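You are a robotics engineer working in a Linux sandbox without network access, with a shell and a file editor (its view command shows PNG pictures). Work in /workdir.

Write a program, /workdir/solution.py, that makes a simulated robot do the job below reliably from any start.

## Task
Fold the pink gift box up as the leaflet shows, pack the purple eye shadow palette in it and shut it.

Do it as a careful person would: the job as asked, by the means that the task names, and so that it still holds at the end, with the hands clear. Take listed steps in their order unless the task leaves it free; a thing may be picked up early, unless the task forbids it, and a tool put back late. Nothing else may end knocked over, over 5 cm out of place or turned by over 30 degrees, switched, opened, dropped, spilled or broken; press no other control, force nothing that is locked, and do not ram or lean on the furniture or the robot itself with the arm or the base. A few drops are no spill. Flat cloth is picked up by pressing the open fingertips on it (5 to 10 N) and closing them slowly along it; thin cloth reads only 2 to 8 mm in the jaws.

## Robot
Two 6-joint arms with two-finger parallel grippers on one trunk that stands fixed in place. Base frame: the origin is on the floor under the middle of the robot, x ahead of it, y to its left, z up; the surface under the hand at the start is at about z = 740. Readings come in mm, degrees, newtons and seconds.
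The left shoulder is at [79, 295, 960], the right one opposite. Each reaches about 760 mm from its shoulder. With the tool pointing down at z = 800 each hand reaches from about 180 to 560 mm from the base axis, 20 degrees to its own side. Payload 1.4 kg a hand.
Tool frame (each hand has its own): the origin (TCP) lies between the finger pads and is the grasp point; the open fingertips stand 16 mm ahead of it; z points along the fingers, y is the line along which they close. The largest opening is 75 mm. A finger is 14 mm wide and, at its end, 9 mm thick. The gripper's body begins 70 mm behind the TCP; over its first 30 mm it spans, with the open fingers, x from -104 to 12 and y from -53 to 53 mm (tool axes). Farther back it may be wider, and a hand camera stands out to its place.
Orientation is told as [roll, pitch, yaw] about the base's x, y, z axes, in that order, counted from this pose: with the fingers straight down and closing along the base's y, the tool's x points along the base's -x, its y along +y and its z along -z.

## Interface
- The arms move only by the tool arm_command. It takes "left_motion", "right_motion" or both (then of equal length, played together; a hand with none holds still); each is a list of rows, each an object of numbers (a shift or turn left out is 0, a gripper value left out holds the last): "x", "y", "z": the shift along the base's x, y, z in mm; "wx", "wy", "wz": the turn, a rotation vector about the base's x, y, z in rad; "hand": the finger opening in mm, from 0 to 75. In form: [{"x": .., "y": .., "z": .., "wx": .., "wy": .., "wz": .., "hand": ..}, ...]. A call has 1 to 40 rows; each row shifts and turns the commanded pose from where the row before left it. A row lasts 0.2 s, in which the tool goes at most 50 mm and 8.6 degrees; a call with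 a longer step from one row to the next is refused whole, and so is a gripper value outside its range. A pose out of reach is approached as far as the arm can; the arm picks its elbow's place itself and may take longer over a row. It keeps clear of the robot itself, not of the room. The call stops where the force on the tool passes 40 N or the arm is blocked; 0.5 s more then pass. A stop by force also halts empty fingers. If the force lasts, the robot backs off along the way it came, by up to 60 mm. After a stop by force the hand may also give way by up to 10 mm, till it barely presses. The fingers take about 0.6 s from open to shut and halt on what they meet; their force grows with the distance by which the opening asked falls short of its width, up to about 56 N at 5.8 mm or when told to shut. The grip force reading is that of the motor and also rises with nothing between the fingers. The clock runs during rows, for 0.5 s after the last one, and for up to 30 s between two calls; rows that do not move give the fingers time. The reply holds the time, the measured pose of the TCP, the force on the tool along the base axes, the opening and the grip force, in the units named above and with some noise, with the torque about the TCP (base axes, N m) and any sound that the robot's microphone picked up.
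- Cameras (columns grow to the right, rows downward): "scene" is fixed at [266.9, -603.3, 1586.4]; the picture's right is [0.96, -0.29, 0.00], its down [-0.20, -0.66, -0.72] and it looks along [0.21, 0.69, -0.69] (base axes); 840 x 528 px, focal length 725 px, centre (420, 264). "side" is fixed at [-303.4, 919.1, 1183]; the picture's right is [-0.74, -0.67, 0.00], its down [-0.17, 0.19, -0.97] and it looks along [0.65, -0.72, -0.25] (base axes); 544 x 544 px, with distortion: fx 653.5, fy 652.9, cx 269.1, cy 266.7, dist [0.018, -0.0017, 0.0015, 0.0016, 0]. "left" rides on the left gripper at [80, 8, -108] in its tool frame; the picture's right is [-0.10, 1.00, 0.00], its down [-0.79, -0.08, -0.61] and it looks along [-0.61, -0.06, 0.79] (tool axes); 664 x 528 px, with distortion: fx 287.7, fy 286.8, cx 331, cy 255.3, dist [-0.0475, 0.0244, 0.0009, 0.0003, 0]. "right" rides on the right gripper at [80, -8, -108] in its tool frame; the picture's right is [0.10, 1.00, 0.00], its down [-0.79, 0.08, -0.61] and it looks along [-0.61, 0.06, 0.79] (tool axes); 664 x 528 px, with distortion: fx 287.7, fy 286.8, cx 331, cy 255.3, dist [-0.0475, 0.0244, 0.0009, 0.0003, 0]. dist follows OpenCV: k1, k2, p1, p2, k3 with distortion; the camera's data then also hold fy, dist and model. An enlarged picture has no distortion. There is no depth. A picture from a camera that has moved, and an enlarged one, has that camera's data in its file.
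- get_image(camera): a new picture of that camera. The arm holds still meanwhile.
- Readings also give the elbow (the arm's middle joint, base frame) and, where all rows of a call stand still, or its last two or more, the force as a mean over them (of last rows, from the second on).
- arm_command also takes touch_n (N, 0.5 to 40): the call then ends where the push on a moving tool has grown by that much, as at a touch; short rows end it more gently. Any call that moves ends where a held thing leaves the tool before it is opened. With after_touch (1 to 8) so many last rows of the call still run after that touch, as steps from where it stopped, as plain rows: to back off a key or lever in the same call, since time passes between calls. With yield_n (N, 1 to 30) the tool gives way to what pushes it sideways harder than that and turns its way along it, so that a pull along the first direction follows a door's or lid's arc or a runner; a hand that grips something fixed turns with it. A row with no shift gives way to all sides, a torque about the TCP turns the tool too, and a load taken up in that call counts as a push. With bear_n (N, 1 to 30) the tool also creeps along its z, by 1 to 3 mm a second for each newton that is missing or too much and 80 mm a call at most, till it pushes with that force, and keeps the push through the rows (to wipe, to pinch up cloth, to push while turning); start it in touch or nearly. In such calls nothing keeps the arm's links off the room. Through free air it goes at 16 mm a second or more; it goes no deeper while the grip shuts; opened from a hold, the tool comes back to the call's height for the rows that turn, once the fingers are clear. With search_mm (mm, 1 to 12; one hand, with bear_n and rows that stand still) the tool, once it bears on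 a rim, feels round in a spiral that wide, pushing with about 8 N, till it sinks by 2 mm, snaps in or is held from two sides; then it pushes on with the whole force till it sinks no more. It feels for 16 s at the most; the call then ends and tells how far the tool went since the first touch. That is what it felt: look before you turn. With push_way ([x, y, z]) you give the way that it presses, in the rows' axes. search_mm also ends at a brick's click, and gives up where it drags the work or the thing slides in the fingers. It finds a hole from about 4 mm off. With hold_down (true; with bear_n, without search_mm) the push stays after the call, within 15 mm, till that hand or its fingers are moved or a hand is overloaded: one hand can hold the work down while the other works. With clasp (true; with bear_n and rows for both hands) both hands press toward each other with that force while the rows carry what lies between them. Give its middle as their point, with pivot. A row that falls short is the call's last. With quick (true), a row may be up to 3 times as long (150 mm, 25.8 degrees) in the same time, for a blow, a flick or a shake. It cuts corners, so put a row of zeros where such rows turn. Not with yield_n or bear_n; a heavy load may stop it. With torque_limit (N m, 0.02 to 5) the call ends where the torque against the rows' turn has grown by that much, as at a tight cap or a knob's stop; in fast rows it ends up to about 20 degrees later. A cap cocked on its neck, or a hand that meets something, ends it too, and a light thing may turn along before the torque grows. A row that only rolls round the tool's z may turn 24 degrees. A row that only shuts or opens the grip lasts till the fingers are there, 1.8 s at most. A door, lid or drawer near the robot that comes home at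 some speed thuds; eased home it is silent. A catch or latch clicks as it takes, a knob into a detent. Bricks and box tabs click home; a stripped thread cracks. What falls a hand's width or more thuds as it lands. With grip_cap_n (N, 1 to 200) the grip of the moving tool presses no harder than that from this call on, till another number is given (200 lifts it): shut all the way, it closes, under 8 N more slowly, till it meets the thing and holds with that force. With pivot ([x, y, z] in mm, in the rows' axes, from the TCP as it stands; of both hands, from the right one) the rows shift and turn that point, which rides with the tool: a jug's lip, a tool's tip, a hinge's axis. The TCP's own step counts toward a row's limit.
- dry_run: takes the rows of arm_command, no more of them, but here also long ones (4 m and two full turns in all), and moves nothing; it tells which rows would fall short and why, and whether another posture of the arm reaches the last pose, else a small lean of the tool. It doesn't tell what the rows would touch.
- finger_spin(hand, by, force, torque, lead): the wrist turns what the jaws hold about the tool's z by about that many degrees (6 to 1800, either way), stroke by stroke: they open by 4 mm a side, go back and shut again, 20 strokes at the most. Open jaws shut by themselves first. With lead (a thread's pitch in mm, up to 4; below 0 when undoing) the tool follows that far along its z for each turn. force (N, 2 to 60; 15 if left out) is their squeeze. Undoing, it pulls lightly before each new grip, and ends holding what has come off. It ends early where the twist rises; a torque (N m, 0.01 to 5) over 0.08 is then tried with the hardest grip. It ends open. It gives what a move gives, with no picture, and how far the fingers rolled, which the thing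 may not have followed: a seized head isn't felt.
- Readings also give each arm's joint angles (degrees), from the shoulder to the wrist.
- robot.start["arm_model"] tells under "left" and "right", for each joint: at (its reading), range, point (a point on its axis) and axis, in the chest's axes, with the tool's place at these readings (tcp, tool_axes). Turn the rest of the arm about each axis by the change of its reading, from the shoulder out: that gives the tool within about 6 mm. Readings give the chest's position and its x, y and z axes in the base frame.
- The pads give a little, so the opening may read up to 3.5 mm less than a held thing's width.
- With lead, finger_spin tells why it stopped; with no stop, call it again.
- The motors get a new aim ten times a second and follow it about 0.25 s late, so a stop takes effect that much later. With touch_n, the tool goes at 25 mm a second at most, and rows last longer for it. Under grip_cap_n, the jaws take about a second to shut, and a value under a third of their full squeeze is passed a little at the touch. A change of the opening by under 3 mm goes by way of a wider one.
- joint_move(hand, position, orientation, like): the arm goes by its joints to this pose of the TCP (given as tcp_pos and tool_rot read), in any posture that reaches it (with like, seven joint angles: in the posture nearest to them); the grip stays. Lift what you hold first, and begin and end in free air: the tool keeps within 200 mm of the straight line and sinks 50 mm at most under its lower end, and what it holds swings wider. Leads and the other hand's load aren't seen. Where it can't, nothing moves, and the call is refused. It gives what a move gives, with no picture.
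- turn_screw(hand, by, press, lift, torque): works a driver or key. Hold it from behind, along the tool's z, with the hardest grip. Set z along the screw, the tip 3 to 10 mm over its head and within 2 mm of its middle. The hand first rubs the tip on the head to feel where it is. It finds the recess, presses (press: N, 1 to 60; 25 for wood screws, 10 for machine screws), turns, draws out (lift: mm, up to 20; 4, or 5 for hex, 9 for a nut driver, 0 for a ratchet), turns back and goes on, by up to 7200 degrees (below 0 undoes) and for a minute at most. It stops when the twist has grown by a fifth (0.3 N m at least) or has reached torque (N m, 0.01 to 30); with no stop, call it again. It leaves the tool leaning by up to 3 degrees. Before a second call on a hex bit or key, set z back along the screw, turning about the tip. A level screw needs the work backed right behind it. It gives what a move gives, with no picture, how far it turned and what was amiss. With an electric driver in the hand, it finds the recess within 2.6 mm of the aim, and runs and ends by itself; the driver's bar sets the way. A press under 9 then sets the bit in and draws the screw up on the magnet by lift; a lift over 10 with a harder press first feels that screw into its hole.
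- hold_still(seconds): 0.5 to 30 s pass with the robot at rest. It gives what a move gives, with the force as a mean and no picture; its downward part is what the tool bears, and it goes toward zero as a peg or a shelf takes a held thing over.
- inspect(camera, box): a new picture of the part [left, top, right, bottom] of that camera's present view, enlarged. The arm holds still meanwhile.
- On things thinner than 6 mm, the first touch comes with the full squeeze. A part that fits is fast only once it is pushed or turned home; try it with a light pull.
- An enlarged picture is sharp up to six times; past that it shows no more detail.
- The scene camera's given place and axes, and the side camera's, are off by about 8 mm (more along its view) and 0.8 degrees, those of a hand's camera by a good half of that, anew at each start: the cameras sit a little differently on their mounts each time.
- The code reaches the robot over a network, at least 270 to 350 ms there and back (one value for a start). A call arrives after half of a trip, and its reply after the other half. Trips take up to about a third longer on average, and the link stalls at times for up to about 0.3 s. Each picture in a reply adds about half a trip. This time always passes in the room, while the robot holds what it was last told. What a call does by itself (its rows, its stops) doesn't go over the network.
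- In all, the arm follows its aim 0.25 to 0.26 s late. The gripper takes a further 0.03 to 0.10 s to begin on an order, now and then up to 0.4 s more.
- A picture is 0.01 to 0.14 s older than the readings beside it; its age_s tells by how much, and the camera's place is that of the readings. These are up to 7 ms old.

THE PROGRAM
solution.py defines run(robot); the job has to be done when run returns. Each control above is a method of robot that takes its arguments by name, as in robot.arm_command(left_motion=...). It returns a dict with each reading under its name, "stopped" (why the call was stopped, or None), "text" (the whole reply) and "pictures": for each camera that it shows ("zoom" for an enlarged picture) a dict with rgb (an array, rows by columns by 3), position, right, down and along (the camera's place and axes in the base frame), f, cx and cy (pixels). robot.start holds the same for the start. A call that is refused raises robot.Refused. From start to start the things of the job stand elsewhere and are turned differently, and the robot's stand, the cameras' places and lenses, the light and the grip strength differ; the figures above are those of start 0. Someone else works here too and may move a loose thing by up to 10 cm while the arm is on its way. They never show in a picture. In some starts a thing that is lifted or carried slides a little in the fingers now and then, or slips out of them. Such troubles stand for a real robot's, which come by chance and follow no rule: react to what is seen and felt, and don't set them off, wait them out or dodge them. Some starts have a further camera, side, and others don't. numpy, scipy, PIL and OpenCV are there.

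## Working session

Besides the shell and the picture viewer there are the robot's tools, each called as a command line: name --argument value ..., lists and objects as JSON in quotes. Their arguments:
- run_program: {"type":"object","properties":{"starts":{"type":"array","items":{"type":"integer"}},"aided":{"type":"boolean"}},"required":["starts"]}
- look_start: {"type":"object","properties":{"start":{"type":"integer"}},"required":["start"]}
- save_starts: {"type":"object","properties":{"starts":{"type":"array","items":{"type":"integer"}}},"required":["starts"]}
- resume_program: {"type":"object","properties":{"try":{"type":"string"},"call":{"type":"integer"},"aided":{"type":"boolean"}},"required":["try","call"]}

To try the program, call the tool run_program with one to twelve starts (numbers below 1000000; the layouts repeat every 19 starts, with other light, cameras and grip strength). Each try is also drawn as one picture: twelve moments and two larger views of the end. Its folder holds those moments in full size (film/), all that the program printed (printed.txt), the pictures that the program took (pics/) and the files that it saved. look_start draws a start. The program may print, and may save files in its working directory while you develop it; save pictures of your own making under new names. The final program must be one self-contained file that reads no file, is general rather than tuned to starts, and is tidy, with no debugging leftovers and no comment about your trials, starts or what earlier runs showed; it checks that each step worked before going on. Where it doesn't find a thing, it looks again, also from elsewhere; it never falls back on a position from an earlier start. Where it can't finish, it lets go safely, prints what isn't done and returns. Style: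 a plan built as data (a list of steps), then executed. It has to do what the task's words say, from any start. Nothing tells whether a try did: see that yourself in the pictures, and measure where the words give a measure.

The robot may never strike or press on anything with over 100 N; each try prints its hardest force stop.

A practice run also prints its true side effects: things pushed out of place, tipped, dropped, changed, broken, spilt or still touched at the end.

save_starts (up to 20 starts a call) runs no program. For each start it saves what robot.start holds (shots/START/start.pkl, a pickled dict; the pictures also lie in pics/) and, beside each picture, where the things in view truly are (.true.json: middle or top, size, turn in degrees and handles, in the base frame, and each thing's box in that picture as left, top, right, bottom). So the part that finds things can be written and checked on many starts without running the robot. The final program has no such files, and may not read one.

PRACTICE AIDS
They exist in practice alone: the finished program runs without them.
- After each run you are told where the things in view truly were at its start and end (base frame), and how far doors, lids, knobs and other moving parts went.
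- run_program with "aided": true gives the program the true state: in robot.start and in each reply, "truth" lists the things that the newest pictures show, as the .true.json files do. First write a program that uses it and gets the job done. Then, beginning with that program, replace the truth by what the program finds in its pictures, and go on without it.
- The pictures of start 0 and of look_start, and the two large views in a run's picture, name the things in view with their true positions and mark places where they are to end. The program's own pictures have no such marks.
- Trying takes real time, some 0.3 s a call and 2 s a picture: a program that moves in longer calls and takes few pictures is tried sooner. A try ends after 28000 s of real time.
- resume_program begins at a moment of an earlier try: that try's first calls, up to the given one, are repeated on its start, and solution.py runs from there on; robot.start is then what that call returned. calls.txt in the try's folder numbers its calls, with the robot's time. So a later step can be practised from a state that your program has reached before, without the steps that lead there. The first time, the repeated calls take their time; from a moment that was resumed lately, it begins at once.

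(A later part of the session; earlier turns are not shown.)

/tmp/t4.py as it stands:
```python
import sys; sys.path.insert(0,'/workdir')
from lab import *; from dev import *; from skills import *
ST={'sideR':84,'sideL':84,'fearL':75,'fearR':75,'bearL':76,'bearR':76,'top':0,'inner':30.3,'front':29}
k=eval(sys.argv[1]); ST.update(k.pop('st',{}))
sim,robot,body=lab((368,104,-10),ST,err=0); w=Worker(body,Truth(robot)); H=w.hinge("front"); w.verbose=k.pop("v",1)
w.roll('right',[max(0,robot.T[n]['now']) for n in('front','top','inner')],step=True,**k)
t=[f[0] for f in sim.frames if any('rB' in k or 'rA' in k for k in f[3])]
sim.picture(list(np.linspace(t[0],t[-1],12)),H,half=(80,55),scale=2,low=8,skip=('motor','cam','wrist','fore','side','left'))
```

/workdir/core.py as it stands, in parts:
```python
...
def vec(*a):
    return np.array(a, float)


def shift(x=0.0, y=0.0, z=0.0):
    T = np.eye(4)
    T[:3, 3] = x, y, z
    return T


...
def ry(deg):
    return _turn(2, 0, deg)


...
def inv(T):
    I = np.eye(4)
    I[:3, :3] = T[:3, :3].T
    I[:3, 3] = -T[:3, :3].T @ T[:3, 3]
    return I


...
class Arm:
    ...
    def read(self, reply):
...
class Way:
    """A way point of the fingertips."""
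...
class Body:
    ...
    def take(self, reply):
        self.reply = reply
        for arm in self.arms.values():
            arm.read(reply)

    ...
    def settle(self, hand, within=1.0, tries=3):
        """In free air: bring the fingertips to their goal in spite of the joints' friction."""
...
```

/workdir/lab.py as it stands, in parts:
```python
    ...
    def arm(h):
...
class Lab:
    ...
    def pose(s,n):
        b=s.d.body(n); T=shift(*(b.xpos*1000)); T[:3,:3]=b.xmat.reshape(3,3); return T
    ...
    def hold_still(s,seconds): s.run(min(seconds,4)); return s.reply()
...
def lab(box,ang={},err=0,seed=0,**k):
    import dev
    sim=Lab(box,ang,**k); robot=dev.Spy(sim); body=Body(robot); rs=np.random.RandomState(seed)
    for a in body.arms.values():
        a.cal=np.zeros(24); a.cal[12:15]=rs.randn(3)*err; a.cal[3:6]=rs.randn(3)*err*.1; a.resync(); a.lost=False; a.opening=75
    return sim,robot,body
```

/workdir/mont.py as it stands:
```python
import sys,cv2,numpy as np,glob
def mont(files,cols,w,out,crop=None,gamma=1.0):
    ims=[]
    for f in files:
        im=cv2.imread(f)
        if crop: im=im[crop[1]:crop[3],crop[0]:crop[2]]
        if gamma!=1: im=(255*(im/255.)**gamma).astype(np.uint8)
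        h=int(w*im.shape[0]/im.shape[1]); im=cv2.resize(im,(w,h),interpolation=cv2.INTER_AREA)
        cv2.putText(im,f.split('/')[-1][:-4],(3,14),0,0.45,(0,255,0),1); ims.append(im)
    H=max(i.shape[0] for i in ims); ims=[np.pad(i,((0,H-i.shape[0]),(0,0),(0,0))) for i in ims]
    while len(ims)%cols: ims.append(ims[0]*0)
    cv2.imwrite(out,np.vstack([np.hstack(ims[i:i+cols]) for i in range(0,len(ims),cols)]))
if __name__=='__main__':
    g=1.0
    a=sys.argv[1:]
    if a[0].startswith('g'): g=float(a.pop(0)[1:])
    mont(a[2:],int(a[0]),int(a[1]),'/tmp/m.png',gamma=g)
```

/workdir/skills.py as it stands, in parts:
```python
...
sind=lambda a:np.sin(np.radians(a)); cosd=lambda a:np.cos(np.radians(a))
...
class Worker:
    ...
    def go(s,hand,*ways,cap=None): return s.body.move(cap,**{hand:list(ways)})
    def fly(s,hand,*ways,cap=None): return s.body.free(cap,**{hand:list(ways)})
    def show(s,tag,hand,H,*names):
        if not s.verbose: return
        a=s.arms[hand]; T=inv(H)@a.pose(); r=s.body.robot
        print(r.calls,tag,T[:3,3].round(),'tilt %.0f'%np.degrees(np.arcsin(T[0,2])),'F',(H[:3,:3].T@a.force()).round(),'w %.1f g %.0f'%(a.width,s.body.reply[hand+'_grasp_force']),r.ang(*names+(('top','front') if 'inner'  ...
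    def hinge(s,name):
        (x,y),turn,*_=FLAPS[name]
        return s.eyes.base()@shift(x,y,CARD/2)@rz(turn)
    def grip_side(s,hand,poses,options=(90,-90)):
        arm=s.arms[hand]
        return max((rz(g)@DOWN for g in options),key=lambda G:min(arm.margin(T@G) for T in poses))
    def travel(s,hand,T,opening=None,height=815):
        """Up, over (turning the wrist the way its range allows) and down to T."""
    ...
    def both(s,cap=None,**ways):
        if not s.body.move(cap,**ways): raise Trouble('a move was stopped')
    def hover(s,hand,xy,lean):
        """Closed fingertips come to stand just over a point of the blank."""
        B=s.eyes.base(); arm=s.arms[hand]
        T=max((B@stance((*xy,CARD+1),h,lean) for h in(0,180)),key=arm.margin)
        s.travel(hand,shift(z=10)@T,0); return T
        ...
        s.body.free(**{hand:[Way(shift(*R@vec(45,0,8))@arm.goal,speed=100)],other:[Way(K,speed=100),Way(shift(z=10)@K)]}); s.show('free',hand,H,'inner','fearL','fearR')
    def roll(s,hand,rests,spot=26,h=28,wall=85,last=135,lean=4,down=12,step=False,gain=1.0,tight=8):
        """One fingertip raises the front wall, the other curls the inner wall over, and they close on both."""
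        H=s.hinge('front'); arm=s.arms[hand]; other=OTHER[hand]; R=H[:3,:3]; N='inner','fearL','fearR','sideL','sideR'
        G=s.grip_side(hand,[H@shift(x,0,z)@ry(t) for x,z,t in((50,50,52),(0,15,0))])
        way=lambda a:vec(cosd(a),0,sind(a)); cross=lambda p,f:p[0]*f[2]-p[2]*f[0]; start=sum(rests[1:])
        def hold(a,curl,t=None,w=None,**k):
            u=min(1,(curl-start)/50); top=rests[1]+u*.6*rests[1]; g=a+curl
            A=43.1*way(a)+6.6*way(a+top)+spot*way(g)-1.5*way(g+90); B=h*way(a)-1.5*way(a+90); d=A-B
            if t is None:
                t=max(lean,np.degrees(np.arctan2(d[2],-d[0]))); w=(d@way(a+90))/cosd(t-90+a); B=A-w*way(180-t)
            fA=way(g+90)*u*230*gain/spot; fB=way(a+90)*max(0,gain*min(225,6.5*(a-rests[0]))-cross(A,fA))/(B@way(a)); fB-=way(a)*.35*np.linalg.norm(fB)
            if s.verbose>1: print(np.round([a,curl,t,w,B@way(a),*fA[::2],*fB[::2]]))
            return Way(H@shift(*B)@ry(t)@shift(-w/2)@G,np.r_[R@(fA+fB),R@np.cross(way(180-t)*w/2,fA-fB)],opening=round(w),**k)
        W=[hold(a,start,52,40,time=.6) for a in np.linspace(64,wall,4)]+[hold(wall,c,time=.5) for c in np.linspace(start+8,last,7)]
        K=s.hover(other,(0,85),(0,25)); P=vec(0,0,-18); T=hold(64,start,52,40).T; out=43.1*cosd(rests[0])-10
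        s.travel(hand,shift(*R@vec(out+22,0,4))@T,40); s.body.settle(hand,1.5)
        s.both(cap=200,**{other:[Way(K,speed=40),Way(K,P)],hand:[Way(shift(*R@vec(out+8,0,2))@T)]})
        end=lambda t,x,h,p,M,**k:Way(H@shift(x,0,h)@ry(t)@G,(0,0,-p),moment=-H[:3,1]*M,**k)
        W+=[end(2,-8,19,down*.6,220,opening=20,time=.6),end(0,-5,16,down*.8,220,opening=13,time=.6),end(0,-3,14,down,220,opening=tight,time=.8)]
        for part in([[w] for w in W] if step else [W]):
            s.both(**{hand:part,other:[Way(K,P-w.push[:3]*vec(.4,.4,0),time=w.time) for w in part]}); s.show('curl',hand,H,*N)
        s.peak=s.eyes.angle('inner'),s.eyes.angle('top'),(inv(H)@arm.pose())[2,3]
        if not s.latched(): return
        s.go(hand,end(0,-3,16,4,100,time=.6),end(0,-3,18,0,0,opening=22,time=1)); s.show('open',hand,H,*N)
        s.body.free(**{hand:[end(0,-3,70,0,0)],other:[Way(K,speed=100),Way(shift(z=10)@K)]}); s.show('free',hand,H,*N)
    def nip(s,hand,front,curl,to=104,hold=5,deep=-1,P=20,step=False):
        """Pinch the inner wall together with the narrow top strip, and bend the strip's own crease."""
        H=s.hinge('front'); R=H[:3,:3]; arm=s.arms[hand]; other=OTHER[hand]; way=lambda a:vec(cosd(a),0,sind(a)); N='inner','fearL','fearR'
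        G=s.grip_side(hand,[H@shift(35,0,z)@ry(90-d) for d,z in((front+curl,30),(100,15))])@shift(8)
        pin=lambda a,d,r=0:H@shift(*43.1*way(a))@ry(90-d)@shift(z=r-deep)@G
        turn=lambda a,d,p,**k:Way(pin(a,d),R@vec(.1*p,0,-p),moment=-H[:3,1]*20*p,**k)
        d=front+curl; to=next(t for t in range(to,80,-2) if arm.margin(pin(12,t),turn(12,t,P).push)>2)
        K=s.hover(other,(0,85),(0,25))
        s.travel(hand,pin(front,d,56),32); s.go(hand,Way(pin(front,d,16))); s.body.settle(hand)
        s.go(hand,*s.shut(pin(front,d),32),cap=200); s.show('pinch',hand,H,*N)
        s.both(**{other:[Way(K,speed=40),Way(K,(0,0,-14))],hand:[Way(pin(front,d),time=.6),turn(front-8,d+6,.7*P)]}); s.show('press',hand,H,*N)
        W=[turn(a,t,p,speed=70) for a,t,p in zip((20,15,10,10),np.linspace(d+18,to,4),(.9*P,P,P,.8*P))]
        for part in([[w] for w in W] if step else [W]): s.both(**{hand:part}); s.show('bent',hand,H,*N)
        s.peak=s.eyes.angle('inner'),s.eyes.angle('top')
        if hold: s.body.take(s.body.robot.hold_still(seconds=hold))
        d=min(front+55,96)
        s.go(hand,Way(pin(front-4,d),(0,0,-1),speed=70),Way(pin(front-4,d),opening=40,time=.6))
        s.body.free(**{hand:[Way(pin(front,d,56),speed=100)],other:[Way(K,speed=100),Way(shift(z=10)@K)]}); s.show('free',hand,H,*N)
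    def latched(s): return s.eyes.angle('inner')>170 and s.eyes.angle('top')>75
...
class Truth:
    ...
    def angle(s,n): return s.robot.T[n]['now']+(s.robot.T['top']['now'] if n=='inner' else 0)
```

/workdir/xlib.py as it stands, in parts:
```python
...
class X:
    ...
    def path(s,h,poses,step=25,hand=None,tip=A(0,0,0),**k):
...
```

resume_program --try "032_start7" --call 158 --aided true

```text
start 7: the program ran to its end; ended at 600 s after 57 calls; force stops 0; side effects: none; picture: runs/034_start7/film.png
truly, at the start (base frame, mm): pink gift box middle [373.0, 186.0, 741.0], turned -96.0 degrees; purple eye shadow palette middle [352.0, -36.0, 749.0], turned 166.0 degrees; pink gift box inside top [374.0, 186.0, 743.0], turned -96.0 degrees; pink gift box right front ear middle [283.0, 97.0, 741.0], turned to -0.0 degrees (shut 90.0, open 0.0); pink gift box right side middle [363.0, 88.0, 741.0], turned to -0.0 degrees (shut 90.0, open 0.0); pink gift box left front ear middle [303.0, 292.0, 741.0], turned to -0.0 degrees (shut 90.0, open 0.0); pink gift box front wall middle [295.0, 194.0, 741.0], turned to -0.0 degrees (shut 90.0, open 0.0); pink gift box wall top middle [270.0, 197.0, 741.0], turned to -0.0 degrees (shut 90.0, open 0.0); pink gift box left side middle [383.0, 284.0, 741.0], turned to -0.0 degrees (shut 90.0, open 0.0); pink gift box inner wall middle [246.0, 199.0, 741.0], turned to 0.0 degrees (shut 90.0, open 0.0); pink gift box right back ear middle [440.0, 81.0, 741.0], turned to 0.0 degrees (shut 90.0, open 0.0); pink gift box left back ear middle [460.0, 275.0, 741.0], turned to 0.0 degrees (shut 90.0, open 0.0); pink gift box back wall middle [451.0, 178.0, 741.0], turned to -0.0 degrees (shut 90.0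, open 0.0); pink gift box right lid wing middle [517.0, 83.0, 741.0], turned to 0.0 degrees (shut 90.0, open 0.0); pink gift box left lid wing middle [535.0, 257.0, 741.0], turned to 0.0 degrees (shut 90.0, open 0.0); folded lilac t-shirt middle [369.0, -284.0, 769.0], turned -89.0 degrees
truly, at the end (base frame, mm): pink gift box middle [364.0, 98.0, 742.0], turned -18.0 degrees; purple eye shadow palette middle [521.0, -88.0, 756.0], turned 137.0 degrees; pink gift box inside top [364.0, 100.0, 743.0], turned -18.0 degrees; pink gift box left lid wing middle [329.0, 272.0, 742.0], turned to 0.1 degrees (shut 90.0, open 0.0); folded lilac t-shirt middle [378.0, -268.0, 769.0], turned -92.0 degrees; folded lilac t-shirt middle [394.0, -267.0, 749.0], turned -94.0 degrees; pink gift box left back ear middle [331.0, 172.0, 764.0], turned to 76.1 degrees (shut 90.0, open 0.0); pink gift box lid flap middle [433.0, 307.0, 742.0], turned to 0.2 degrees (shut 90.0, open 0.0); pink gift box lid middle [411.0, 242.0, 742.0], turned to 0.3 degrees (shut 90.0, open 0.0); pink gift box left side middle [290.0, 123.0, 763.0], turned to 86.5 degrees (shut 90.0, open 0.0); pink gift box back wall middle [388.0, 173.0, 742.0], turned to -0.0 degrees (shut 90.0, open 0.0); pink gift box right back ear middle [434.0, 137.0, 765.0], turned to 76.4 degrees (shut 90.0, open 0.0); pink gift box right lid wing middle [495.0, 217.0, 742.0], turned to 0.2 degrees (shut 90.0, open 0.0); pink gift box left front ear middle [298.0, 62.0, 765.0], turned to 84.5 degrees (shut 90.0, open 0.0); pink gift box inner wall middle [342.0, 32.0, 800.0], turned to 13.0 degrees (shut 90.0, open 0.0); pink gift box right side middle [438.0, 74.0, 763.0], turned to 85.9 degrees (shut 90.0, open 0.0)
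truly, parts that move: pink gift box right front ear turns from 90 (shut) to 0 (open) degrees: -0 at the start, -0 to 110.8 on the way, 84.1 at the end; pink gift box right side turns from 90 (shut) to 0 (open) degrees: -0 at the start, -0 to 91.1 on the way, 85.9 at the end; pink gift box left front ear turns from 90 (shut) to 0 (open) degrees: -0 at the start, -0 to 110.9 on the way, 84.5 at the end; pink gift box front wall turns from 90 (shut) to 0 (open) degrees: -0 at the start, -1.5 to 93.5 on the way, 52.6 at the end; pink gift box wall top turns from 90 (shut) to 0 (open) degrees: -0 at the start, -0 to 95.2 on the way, 95.2 at the end; pink gift box left side turns from 90 (shut) to 0 (open) degrees: -0 at the start, -0 to 90 on the way, 86.5 at the end; pink gift box inner wall turns from 90 (shut) to 0 (open) degrees: 0 at the start, 0 to 31.6 on the way, 13 at the end; pink gift box right back ear turns from 90 (shut) to 0 (open) degrees: 0 at the start, 0 to 76.7 on the way, 76.4 at the end
 [  6.   0. -13.] w 2.4 g 51 inner=9.4 fL=76.8 fR=73.2 top=67.4 front=1.1 [366.  96. -16.]
188 bent [43. -9.  2.] tilt -4 F [  6.   0. -16.] w 2.4 g 51 inner=10.8 fL=76.8 fR=73.2 top=75.9 front=-0.1 [366.  96. -16.]
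189 bent [ 43. -11.   3.] tilt 5 F [  5.   0. -18.] w 2.3 g 50 inner=11.5 fL=76.8 fR=73.2 top=84.2 front=-0.1 [366.  96. -16.]
190 bent [ 43. -10.   5.] tilt 14 F [  4.   0. -14.] w 2.2 g 51 inner=11.3 fL=76.8 fR=78.6 top=90.8 front=2.7 [366.  96. -16.]
193 free [24. -8. 85.] tilt 6 F [-0. -0.  0.] w 40.1 g 0 inner=9.3 fL=76.8 fR=73.2 top=52.1 front=22.2 [366.  96. -16.]
NIPPED 194
199 curl [-25.   1.  76.] tilt -59 F [-3.  1. -0.] w 40.2 g 1 inner=11.9 fL=107.7 fR=107.0 sL=80.2 sR=79.5 top=54.8 front=93.0 
200 curl [-24.   1.  72.] tilt -58 F [-4.  1. -2.] w 40.1 g 0 inner=11.9 fL=108.3 fR=107.5 sL=79.9 sR=79.8 top=55.8 front=93.2 
201 curl [-24.   1.  71.] tilt -58 F [-6.  1. -3.] w 40.1 g 0 inner=11.1 fL=108.5 fR=108.6 sL=79.9 sR=80.0 top=57.3 front=93.3 
202 curl [-25.   1.  70.] tilt -57 F [-7.  1. -4.] w 40.1 g 0 inner=10.3 fL=110.1 fR=110.0 sL=80.4 sR=80.4 top=59.8 front=93.5 
203 curl [-27.   2.  71.] tilt -54 F [-6.  1. -6.] w 43.1 g 0 inner=10.0 fL=110.7 fR=110.6 sL=80.8 sR=80.8 top=61.8 front=93.2 
204 curl [-30.   2.  68.] tilt -47 F [-4.  1. -8.] w 42.8 g 0 inner=9.2 fL=110.9 fR=110.8 sL=81.0 sR=81.0 top=62.9 front=93.1 
205 curl [-31.   3.  64.] tilt -39 F [ -2.   0. -10.] w 37.5 g 0 inner=9.2 fL=110.4 fR=110.3 sL=81.0 sR=81.1 top=63.3 front=92.8 
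206 curl [-34.   4.  62.] tilt -31 F [ -1.   0. -13.] w 37.1 g 0 inner=9.2 fL=110.3 fR=110.1 sL=81.1 sR=81.1 top=63.5 front=92.7 
207 curl [-33.   4.  58.] tilt -22 F [ -1.   0. -15.] w 32.8 g 0 inner=9.0 fL=109.0 fR=108.8 sL=81.3 sR=81.4 top=65.5 front=91.4 
208 curl [-34.   3.  54.] tilt -16 F [ -0.   0. -13.] w 32.9 g 0 inner=9.0 fL=110.7 fR=110.6 sL=82.2 sR=82.2 top=66.6 front=92.5 
209 curl [-32.   2.  51.] tilt -9 F [ -2.   0. -14.] w 28.0 g 0 inner=10.4 fL=110.8 fR=110.7 sL=83.2 sR=83.3 top=68.7 front=92.2 
210 curl [-18.   3.  47.] tilt -5 F [  0.  -0. -15.] w 19.9 g 0 inner=11.1 fL=88.6 fR=88.6 sL=89.4 sR=89.4 top=93.4 front=77.1 
211 curl [-15.   3.  46.] tilt -3 F [  0.  -0. -19.] w 12.7 g 0 inner=10.8 fL=88.7 fR=88.7 sL=90.0 sR=90.0 top=95.1 front=76.5 
212 curl [-12.   3.  47.] tilt -3 F [ -0.  -0. -22.] w 7.9 g 0 inner=10.7 fL=88.8 fR=88.8 sL=90.0 sR=90.0 top=95.2 front=76.7 
215 [364.  98. -18.] front=52.6? top=95.2? inner=13.0 sideL=86.5 sideR=85.9 fearL=84.5 fearR=84.1?
```

```bash
cd /workdir; head -14 runs/034_start7/printed.txt | cut -c1-160; ls runs/034_start7/pics | tail -8; python3 mont.py g0.7 2 640 $(ls runs/034_start7/pics/*right.png | tail -2)
```

```text
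162 shut [15.  1. -0.] tilt -2 F [ -1.   1. -21.] w 62.8 g 13 inner=0.6 top=0.8 front=-0.1 [360.  87. -13.]
163 roll [13.  1. 17.] tilt 28 F [ -4.   1. -16.] w 50.8 g 8 inner=31.6 top=13.1 front=-0.1 [360.  88. -13.]
165 free [18.  0. 57.] tilt -1 F [ 0. -0. -1.] w 75.1 g 0 inner=10.4 top=1.7 front=-0.0 [367.  97. -15.]
174 up [-15.   4. 110.] tilt -55 F [-1.  0.  1.] w 54.4 g 0 inner=18.0 fL=86.8 fR=86.2 top=6.8 front=78.2 [367.  97. -15.]
177 free [85. -2. 63.] tilt -50 F [4. 0. 3.] w 53.9 g 0 inner=12.9 fL=76.8 fR=73.2 top=2.9 front=42.5 [367.  97. -15.]
SHOVELLED 178
185 pinch [28. -9. 32.] tilt -33 F [1. 0. 1.] w 2.0 g 50 inner=4.1 fL=76.8 fR=73.9 top=8.5 front=45.1 [367.  97. -15.]
186 press [41. -8.  9.] tilt -24 F [ 6. -0. -8.] w 2.4 g 51 inner=8.5 fL=76.8 fR=73.2 top=48.5 front=9.8 [366.  96. -16.]
187 bent [42. -9.  3.] tilt -13 F [  6.   0. -13.] w 2.4 g 51 inner=9.4 fL=76.8 fR=73.2 top=67.4 front=1.1 [366.  96. -16.]
188 bent [43. -9.  2.] tilt -4 F [  6.   0. -16.] w 2.4 g 51 inner=10.8 fL=76.8 fR=73.2 top=75.9 front=-0.1 [366.  96. -16.]
189 bent [ 43. -11.   3.] tilt 5 F [  5.   0. -18.] w 2.3 g 50 inner=11.5 fL=76.8 fR=73.2 top=84.2 front=-0.1 [366.  96. -16.]
190 bent [ 43. -10.   5.] tilt 14 F [  4.   0. -14.] w 2.2 g 51 inner=11.3 fL=76.8 fR=78.6 top=90.8 front=2.7 [366.  96. -16.]
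193 free [24. -8. 85.] tilt 6 F [-0. -0.  0.] w 40.1 g 0 inner=9.3 fL=76.8 fR=73.2 top=52.1 front=22.2 [366.  96. -16.]
NIPPED 194
210_scene.json
210_scene.png
222_right.json
222_right.png
239_right.json
239_right.png
261_scene.json
261_scene.png
```

View /tmp/m.png

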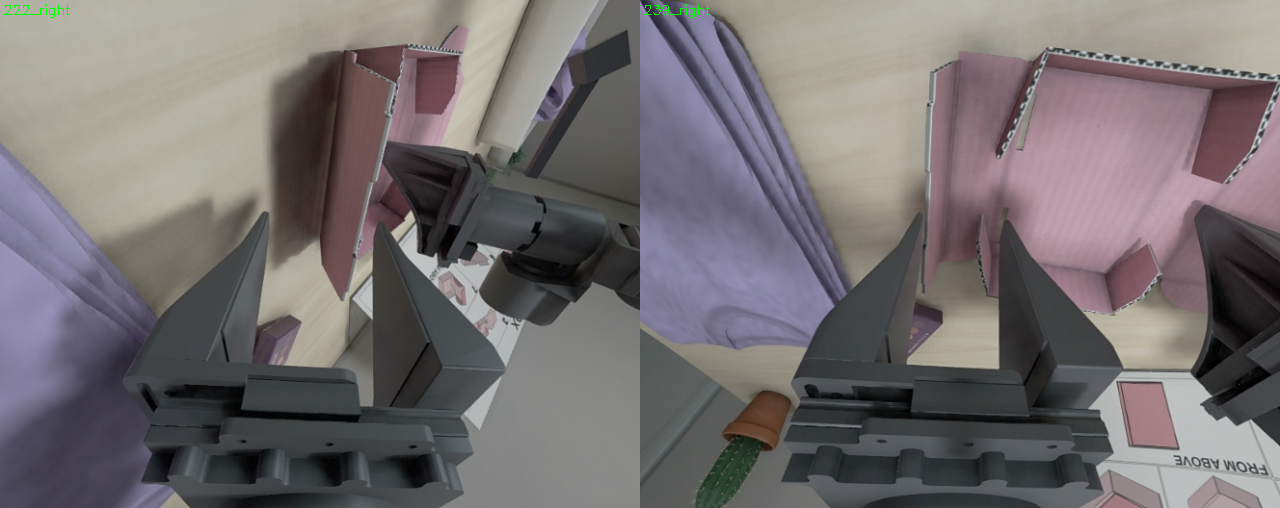

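```bash
cd /workdir
python3 - <<'E'
s=open('skills.py').read()
new='''    def roll(s,hand,rests,spot=26,h=30,wall=83,last=135,lean=4,down=12,step=False,gain=1.0,tight=8):
        """One fingertip raises the front wall, the other curls the inner wall over, and they close on both."""
        H=s.hinge('front'); arm=s.arms[hand]; other=OTHER[hand]; R=H[:3,:3]; N='inner','fearL','fearR','sideL','sideR'
        G=s.grip_side(hand,[H@shift(x,0,z)@ry(t) for x,z,t in((50,40,50),(0,15,0))])
        way=lambda a:vec(cosd(a),0,sind(a)); cross=lambda p,f:p[0]*f[2]-p[2]*f[0]; start=sum(rests[1:])
        grip=lambda B,t,w:H@shift(*B)@ry(t)@shift(-w/2)@G
        def hold(a,M,curl=start,t=None,w=None,**k):
            u=min(1,(curl-start)/50); top=rests[1]+u*.6*rests[1]; g=a+curl
            A=43.1*way(a)+6.6*way(a+top)+spot*way(g)-1.5*way(g+90); B=h*way(a)-1.5*way(a+90); d=A-B
            if t is None:
                t=max(lean,np.degrees(np.arctan2(d[2],-d[0]))); w=(d@way(a+90))/cosd(t-90+a); B=A-w*way(180-t)
            fA=way(g+90)*u*230*gain/spot; fB=way(a+90)*max(0,gain*M-cross(A,fA))/(B@way(a))
            if s.verbose>1: print(np.round([a,curl,t,w,B@way(a),*fA[::2],*fB[::2]]))
            return Way(grip(B,t,w),np.r_[R@(fA+fB),R@np.cross(way(180-t)*w/2,fA-fB)],opening=round(w),**k)
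        K=s.hover(other,(0,8),(0,35)); P=vec(0,0,-19); B=vec(43.1*cosd(rests[0])+8,0,max(5,h*sind(rests[0])-4))
        s.travel(hand,grip(B+vec(10,0,6),50,64),64); s.body.settle(hand,1.5)
        s.both(cap=200,**{other:[Way(K,speed=40),Way(K,P)],hand:[Way(grip(B,50,64))]})
        def play(W):
            for part in([[w] for w in W] if step else [W]):
                s.both(**{hand:part,other:[Way(K,P-w.push[:3]*vec(.4,.4,0),time=w.time) for w in part]}); s.show('curl',hand,H,*N)
        play([hold(a,min(215,6*(a-rests[0])),t=50,w=64,time=.6) for a in np.linspace(rests[0]+8,88,5)])
        end=lambda t,x,h,p,M,**k:Way(H@shift(x,0,h)@ry(t)@G,(0,0,-p),moment=-H[:3,1]*M,**k)
        W=[hold(wall,175,c,time=.5) for c in np.linspace(start,last,7)]; W[0].time=1
        play(W+[end(2,-8,19,down*.6,220,opening=20,time=.6),end(0,-5,16,down*.8,220,opening=13,time=.6),end(0,-3,14,down,220,opening=tight,time=.8)])
        s.peak=s.eyes.angle('inner'),s.eyes.angle('top'),(inv(H)@arm.pose())[2,3]
        if not s.latched(): return
        s.go(hand,end(0,-3,16,4,100,time=.6),end(0,-3,18,0,0,opening=22,time=1)); s.show('open',hand,H,*N)
        s.go(other,Way(K,speed=100)); s.fly(other,Way(K@shift(z=-50))); s.fly(hand,end(0,-3,70,0,0)); s.show('free',hand,H,*N)
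'''
i=s.index("    def roll("); j=s.index("    def nip(")
s=s[:i]+new+s[j:]; open('skills.py','w').write(s)
E
sed -i 's/(368,104,-10)/(366,96,-16)/' /tmp/t4.py; python3 /tmp/t4.py "dict(st=dict(top=52,inner=9,front=22,sideL=82,sideR=82))"
```

```text
5 curl [10.  0. 36.] tilt -49 F [-4. -0. -0.] w 64.1 g 1 inner=9.0 fL=75.0 fR=75.0 sL=82.1 sR=82.1 top=52.0 front=27.3 
6 curl [ 4. -0. 43.] tilt -50 F [-4. -0.  2.] w 64.3 g 2 inner=9.0 fL=75.5 fR=75.5 sL=81.6 sR=81.6 top=52.0 front=40.2 
7 curl [-1. -0. 48.] tilt -49 F [-8. -0.  3.] w 64.4 g 4 inner=9.0 fL=78.1 fR=78.1 sL=79.7 sR=79.7 top=52.0 front=51.6 
8 curl [-6. -0. 50.] tilt -49 F [-9. -0.  1.] w 64.3 g 3 inner=9.0 fL=80.7 fR=80.7 sL=78.5 sR=78.5 top=52.1 front=62.0 
9 curl [-14.  -0.  53.] tilt -49 F [-10.  -0.  -0.] w 64.3 g 3 inner=9.0 fL=85.5 fR=85.5 sL=78.4 sR=78.4 top=51.8 front=79.1 
10 curl [ 4. -2. 35.] tilt -51 F [-9. -0.  1.] w 46.1 g 40 inner=34.4 fL=76.1 fR=76.1 sL=82.6 sR=82.6 top=76.1 front=38.8 
11 curl [-0. -2. 36.] tilt -43 F [-5. -0. -2.] w 45.6 g 35 inner=40.3 fL=86.3 fR=86.3 sL=82.9 sR=82.9 top=72.1 front=46.6 
12 curl [-3. -2. 33.] tilt -35 F [-1. -0. -3.] w 41.9 g 38 inner=73.3 fL=90.5 fR=90.5 sL=90.0 sR=90.0 top=49.5 front=51.8 
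13 curl [-7. -2. 33.] tilt -27 F [-0. -0. -8.] w 42.0 g 38 inner=76.8 fL=111.6 fR=111.6 sL=90.4 sR=90.4 top=45.4 front=58.7 
14 curl [-9. -1. 32.] tilt -18 F [  1.  -0. -10.] w 41.0 g 56 inner=92.3 fL=114.4 fR=114.4 sL=92.0 sR=92.0 top=28.7 front=65.5 
15 curl [-11.  -1.  32.] tilt -10 F [ 1. -0. -9.] w 41.8 g 56 inner=92.6 fL=114.9 fR=114.9 sL=92.0 sR=92.0 top=27.1 front=68.4 
16 curl [-11.  -0.  31.] tilt -5 F [-0. -0. -7.] w 42.0 g 56 inner=93.0 fL=115.1 fR=115.1 sL=92.0 sR=92.0 top=25.9 front=70.4 
17 curl [-12.  -0.  31.] tilt -3 F [  0.  -0. -11.] w 42.1 g 56 inner=92.8 fL=114.9 fR=114.9 sL=92.0 sR=92.0 top=25.8 front=71.3 
18 curl [-12.  -0.  32.] tilt -2 F [  0.  -0. -15.] w 42.0 g 56 inner=93.8 fL=114.7 fR=114.7 sL=92.1 sR=92.1 top=24.5 front=72.3 
19 curl [-12.   0.  31.] tilt -2 F [  0.   0. -18.] w 42.1 g 56 inner=93.0 fL=114.1 fR=114.1 sL=92.0 sR=92.0 top=25.5 front=72.1 
```

View /tmp/m.png

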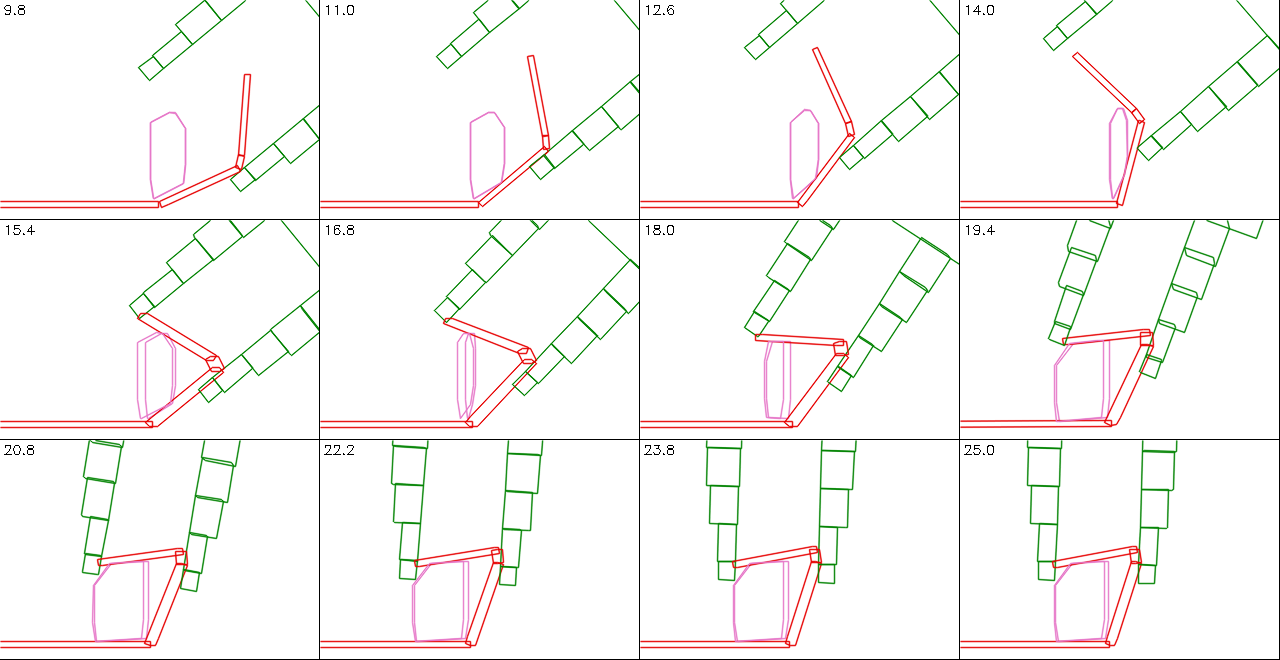

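```bash
cd /workdir; python3 - <<'E'
s=open('skills.py').read()
a=s.index("        play([hold(a,min(215"); b=s.index("        play(W+[end(2")
s=s[:a]+'''        if rests[0]<45:
            play([hold(a,min(270,7.5*(a-rests[0])),t=50,w=64,time=.6) for a in np.linspace(rests[0]+8,90,5)])
            s.body.take(s.body.robot.hold_still(seconds=5))
            play([hold(70,100,t=50,w=64,time=.6),hold(52,0,t=50,w=64,time=.6),Way(grip(vec(62,0,24),50,64),speed=100)])
        play([Way(grip(vec(55,0,25),52,40),opening=40,time=.6)]); s.body.settle(hand,2)
        play([Way(grip(vec(36,0,25),52,40))]+[hold(a,M,t=52,w=40,time=.6) for a,M in((64,50),(74,125),(wall,190))])
        end=lambda t,x,h,p,M,**k:Way(H@shift(x,0,h)@ry(t)@G,(0,0,-p),moment=-H[:3,1]*M,**k)
        W=[hold(wall,190,c,time=.5) for c in np.linspace(start+8,last,7)]
'''+s[b:]
s=s.replace("spot=26,h=30,wall=83","spot=26,h=29,wall=85")
open('skills.py','w').write(s)
E
python3 /tmp/t4.py "dict(st=dict(top=52,inner=9,front=22,sideL=82,sideR=82))"
```

```text
5 curl [ 9. -0. 37.] tilt -49 F [-4. -0.  0.] w 64.1 g 1 inner=9.0 fL=75.0 fR=75.0 sL=82.1 sR=82.1 top=52.0 front=29.5 
6 curl [ 3. -0. 43.] tilt -50 F [-5. -0.  4.] w 64.3 g 3 inner=9.0 fL=75.7 fR=75.7 sL=81.5 sR=81.5 top=52.0 front=40.9 
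7 curl [-7. -0. 51.] tilt -50 F [-7.  0.  5.] w 64.4 g 4 inner=9.0 fL=81.7 fR=81.7 sL=78.2 sR=78.2 top=52.1 front=65.8 
8 curl [-13.  -0.  53.] tilt -50 F [-8. -0.  4.] w 64.4 g 4 inner=9.0 fL=84.7 fR=84.7 sL=78.1 sR=78.1 top=52.1 front=76.4 
9 curl [-18.   0.  54.] tilt -50 F [-11.  -0.  -0.] w 64.3 g 3 inner=8.9 fL=93.5 fR=93.5 sL=79.6 sR=79.6 top=49.9 front=86.3 
11 curl [-10.   0.  51.] tilt -50 F [-2.  0.  2.] w 64.2 g 2 inner=9.0 fL=84.1 fR=84.1 sL=82.2 sR=82.3 top=52.1 front=68.6 
12 curl [-2.  0. 47.] tilt -50 F [0. 0. 1.] w 64.0 g 0 inner=9.0 fL=79.7 fR=79.7 sL=82.0 sR=82.0 top=52.0 front=51.1 
13 curl [40.  1. 50.] tilt -50 F [1. 0. 1.] w 64.0 g 0 inner=8.3 fL=77.1 fR=77.1 sL=81.8 sR=81.8 top=49.2 front=43.6 
14 curl [34.  2. 54.] tilt -55 F [ 1.  0. -2.] w 40.1 g 1 inner=9.9 fL=75.1 fR=75.1 sL=82.1 sR=82.1 top=54.8 front=36.1 
18 curl [20.  2. 50.] tilt -54 F [-3. -0. -4.] w 40.1 g 1 inner=8.7 fL=75.9 fR=75.9 sL=81.3 sR=81.3 top=52.8 front=41.7 
19 curl [-2.  2. 63.] tilt -56 F [-10.  -0.  -7.] w 40.6 g 6 inner=-1.0 fL=84.7 fR=84.7 sL=78.0 sR=78.0 top=27.3 front=76.4 
20 curl [-9.  2. 65.] tilt -56 F [-10.   0.  -5.] w 40.7 g 7 inner=-2.9 fL=87.4 fR=87.4 sL=78.3 sR=78.3 top=21.9 front=84.9 
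21 curl [-15.   2.  65.] tilt -55 F [-12.   0.  -5.] w 40.8 g 7 inner=-4.4 fL=93.9 fR=93.9 sL=78.4 sR=78.4 top=19.5 front=91.2 
22 curl [-17.   2.  64.] tilt -51 F [-10.   0.  -6.] w 40.6 g 6 inner=-3.0 fL=94.6 fR=94.6 sL=78.6 sR=78.6 top=23.8 front=91.2 
23 curl [-17.   2.  62.] tilt -43 F [ -8.   0. -10.] w 40.6 g 6 inner=-0.6 fL=92.0 fR=92.0 sL=79.2 sR=79.2 top=32.4 front=88.4 
24 curl [-15.   2.  59.] tilt -34 F [ -7.  -0. -14.] w 40.8 g 7 inner=2.7 fL=86.4 fR=86.4 sL=80.3 sR=80.3 top=45.0 front=81.6 
25 curl [14. -4. 21.] tilt -18 F [-3. -1. -8.] w 36.1 g 1 inner=9.1 fL=77.5 fR=83.3 sL=81.8 sR=87.7 top=51.4 front=44.9 
26 curl [11. -8. 19.] tilt -11 F [-0.  0. -6.] w 33.0 g 0 inner=9.0 fL=79.1 fR=87.6 sL=80.6 sR=91.8 top=52.0 front=52.6 
27 curl [10. -8. 21.] tilt -3 F [-1.  0. -6.] w 29.9 g 0 inner=9.0 fL=79.1 fR=87.8 sL=80.6 sR=91.8 top=52.1 front=52.8 
28 curl [ 6. -4.  9.] tilt -0 F [-1.  0. -1.] w 30.1 g 1 inner=9.0 fL=80.7 fR=82.2 sL=79.8 sR=82.6 top=52.1 front=59.5 
29 curl [ 9. -4.  8.] tilt 2 F [-0.  0. -4.] w 20.6 g 6 inner=6.9 fL=81.8 fR=82.8 sL=79.4 sR=81.8 top=44.3 front=64.1 
30 curl [ 5. -3.  9.] tilt 3 F [ 0.  0. -7.] w 14.4 g 13 inner=2.8 fL=84.4 fR=84.6 sL=79.0 sR=80.2 top=29.9 front=74.6 
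31 curl [ 1. -3.  8.] tilt 2 F [  1.   0. -10.] w 9.8 g 18 inner=-0.2 fL=86.3 fR=86.2 sL=79.0 sR=79.6 top=18.4 front=82.1 
```

```bash
cd /workdir; python3 - <<'E'
s=open('skills.py').read()
s=s.replace("Way(grip(vec(62,0,24),50,64),speed=100)])\n        play([Way(grip(vec(55,0,25),52,40),opening=40,time=.6)])","Way(grip(vec(65,0,62),50,64),speed=100)])\n        play([Way(grip(vec(70,0,55),52,40),opening=40,time=.6),Way(grip(vec(62,0,25),52,40))])")
open('skills.py','w').write(s)
E
python3 /tmp/t4.py "dict(st=dict(top=52,inner=9,front=22,sideL=82,sideR=82))" | tail -n +5
```

```text
9 curl [-18.   0.  54.] tilt -50 F [-11.  -0.  -0.] w 64.3 g 3 inner=8.9 fL=93.5 fR=93.5 sL=79.6 sR=79.6 top=49.9 front=86.3 
11 curl [-10.   0.  51.] tilt -50 F [-2.  0.  2.] w 64.2 g 2 inner=9.0 fL=84.1 fR=84.1 sL=82.2 sR=82.3 top=52.1 front=68.6 
12 curl [-2.  0. 47.] tilt -50 F [0. 0. 1.] w 64.0 g 0 inner=9.0 fL=79.7 fR=79.7 sL=82.0 sR=82.0 top=52.0 front=51.1 
13 curl [44.  1. 88.] tilt -50 F [ 1. -0.  0.] w 64.0 g 0 inner=9.0 fL=79.3 fR=79.3 sL=82.0 sR=82.0 top=52.0 front=50.0 
14 curl [58.  0. 70.] tilt -52 F [0. 0. 0.] w 40.0 g 0 inner=9.0 fL=79.3 fR=79.3 sL=81.9 sR=82.0 top=52.0 front=50.0 
15 curl [51. -1. 40.] tilt -52 F [-1.  0. -1.] w 40.0 g 0 inner=9.0 fL=79.3 fR=79.3 sL=81.9 sR=81.9 top=52.0 front=50.0 
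16 curl [24. -0. 42.] tilt -52 F [-1. -0. -1.] w 40.0 g 0 inner=10.2 fL=80.8 fR=80.8 sL=81.1 sR=81.1 top=56.6 front=57.2 
17 curl [-1.  0. 48.] tilt -53 F [-3.  0. -1.] w 40.1 g 1 inner=10.9 fL=84.1 fR=84.1 sL=79.8 sR=79.8 top=59.2 front=72.4 
18 curl [-6.  0. 49.] tilt -53 F [-5. -0. -0.] w 40.1 g 1 inner=9.1 fL=85.8 fR=85.8 sL=79.6 sR=79.6 top=52.5 front=79.8 
19 curl [-10.   0.  49.] tilt -53 F [-8. -0. -1.] w 40.2 g 2 inner=8.9 fL=94.0 fR=94.1 sL=80.4 sR=80.3 top=49.7 front=87.2 
20 curl [-10.   1.  48.] tilt -48 F [-7. -0. -3.] w 40.1 g 1 inner=9.6 fL=91.3 fR=91.4 sL=80.9 sR=80.8 top=52.4 front=85.1 
21 curl [-12.   1.  43.] tilt -40 F [-3. -0. -4.] w 40.0 g 0 inner=13.4 fL=90.7 fR=90.8 sL=83.4 sR=83.4 top=65.4 front=83.2 
22 curl [-12.   1.  38.] tilt -32 F [-1. -0. -6.] w 40.1 g 1 inner=16.3 fL=90.5 fR=90.6 sL=86.0 sR=86.0 top=75.6 front=82.5 
23 curl [-11.   1.  35.] tilt -24 F [ 0. -0. -8.] w 36.1 g 1 inner=18.4 fL=88.3 fR=88.4 sL=88.9 sR=88.9 top=86.0 front=82.2 
24 curl [-12.   1.  35.] tilt -16 F [  1.  -0. -10.] w 33.1 g 1 inner=20.0 fL=87.9 fR=87.9 sL=89.6 sR=89.6 top=89.0 front=83.1 
25 curl [-12.   1.  35.] tilt -8 F [-0. -0. -9.] w 30.5 g 5 inner=25.2 fL=88.4 fR=88.4 sL=89.6 sR=89.6 top=88.7 front=85.1 
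26 curl [-14.   1.  34.] tilt -5 F [-1. -0. -9.] w 30.5 g 5 inner=23.5 fL=89.9 fR=89.9 sL=89.7 sR=89.7 top=89.9 front=88.4 
27 curl [-10.   1.  33.] tilt -3 F [ -0.  -0. -13.] w 21.0 g 10 inner=36.5 fL=89.4 fR=89.4 sL=90.0 sR=90.0 top=93.2 front=89.4 
28 curl [-7.  0. 33.] tilt -1 F [ -0.  -0. -16.] w 14.7 g 16 inner=60.4 fL=89.4 fR=89.4 sL=90.0 sR=90.0 top=93.1 front=89.2 
   NOTE 29 ['click']
29 curl [-5.  0. 31.] tilt -0 F [ -0.  -0. -19.] w 9.5 g 15 inner=89.9 fL=89.6 fR=89.6 sL=89.8 sR=89.8 top=90.0 front=89.9 
30 open [-2.  0. 17.] tilt 0 F [0. 0. 1.] w 22.0 g 0 inner=89.9 fL=89.6 fR=89.6 sL=89.8 sR=89.8 top=89.9 front=89.9 [367.  97. -16.]
33 free [-3.  1. 71.] tilt -0 F [ 0. -0.  1.] w 22.0 g 0 inner=89.9 fL=89.6 fR=89.6 sL=89.8 sR=89.8 top=89.9 front=89.9 [367.  97. -16.]
```

```bash
cd /workdir; python3 - <<'E'
s=open('skills.py').read()
s=s.replace("-cross(A,fA))/(B@way(a))\n            if","-cross(A,fA))/(B@way(a))\n            fB-=way(a)*np.linalg.norm(fB)*np.interp(curl,(95,120),(0,.55))\n            if")
s=s.replace("lean=4,down=12","lean=4,down=15").replace("end(2,-8,19,down*.6","end(2,-8,19,down*.85").replace("end(0,-5,16,down*.8","end(0,-5,16,down")
open('skills.py','w').write(s)
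E
cat > /tmp/t6.py <<'E'
import sys; sys.path.insert(0,'/workdir')
from lab import *; from dev import *; from skills import *
from multiprocessing import Pool
import io,contextlib
def one(k):
    ST={'sideR':82,'sideL':82,'fearL':78,'fearR':78,'bearL':76,'bearR':76,'top':52,'inner':10,'front':52}
    k=dict(k); dx,dz=k.pop('d',(0,0)); ST['sideL']=ST['sideR']=k.pop('s',82); ST.update(k.pop('st',{}))
    sim,robot,body=lab((366,98,-13),ST,mu=k.pop('mu',.65)); w=Worker(body,Truth(robot)); H=w.hinge('front'); w.verbose=0; w.hinge=lambda n:H@shift(dx,0,dz); w.latched=lambda:False
    o=io.StringIO()
    try:
        with contextlib.redirect_stdout(o): w.roll('right',[52,52,10],**k)
    except Trouble as e: return e,
    return np.round(w.peak),o.getvalue().strip()
K=eval(sys.argv[1])
with Pool(2) as p:
    for k,r in zip(K,p.map(one,K)): print(k,*r)
E
python3 /tmp/t6.py "[{},dict(d=(4,0)),dict(d=(-4,0)),dict(d=(0,4)),dict(d=(0,-4)),dict(mu=.5),dict(mu=.8),dict(s=76),dict(gain=.75),dict(gain=1.25),dict(st=dict(top=40)),dict(st=dict(inner=25)),dict(st=dict(front=42))]"
```

```text
{} [180.  90.   1.] NOTE 7 ['click']
{'d': (4, 0)} [180.  90.   1.] NOTE 7 ['click']
{'d': (-4, 0)} [180.  90.   2.] NOTE 7 ['click']
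{'d': (0, 4)} [180.  90.  -2.] NOTE 9 ['click']
{'d': (0, -4)} [180.  90.   5.] NOTE 7 ['click']
{'mu': 0.5} [180.  90.   1.] NOTE 7 ['click']
{'mu': 0.8} [180.  90.   2.] NOTE 7 ['click']
{'s': 76} [99. 86. 44.] 
{'gain': 0.75} [180.  90.   1.] NOTE 7 ['click']
{'gain': 1.25} [180.  90.   1.] NOTE 7 ['click']
{'st': {'top': 40}} [180.  90.   1.] NOTE 7 ['click']
{'st': {'inner': 25}} [180.  90.   1.] NOTE 7 ['click']
{'st': {'front': 42}} [180.  90.   1.] NOTE 7 ['click']
```

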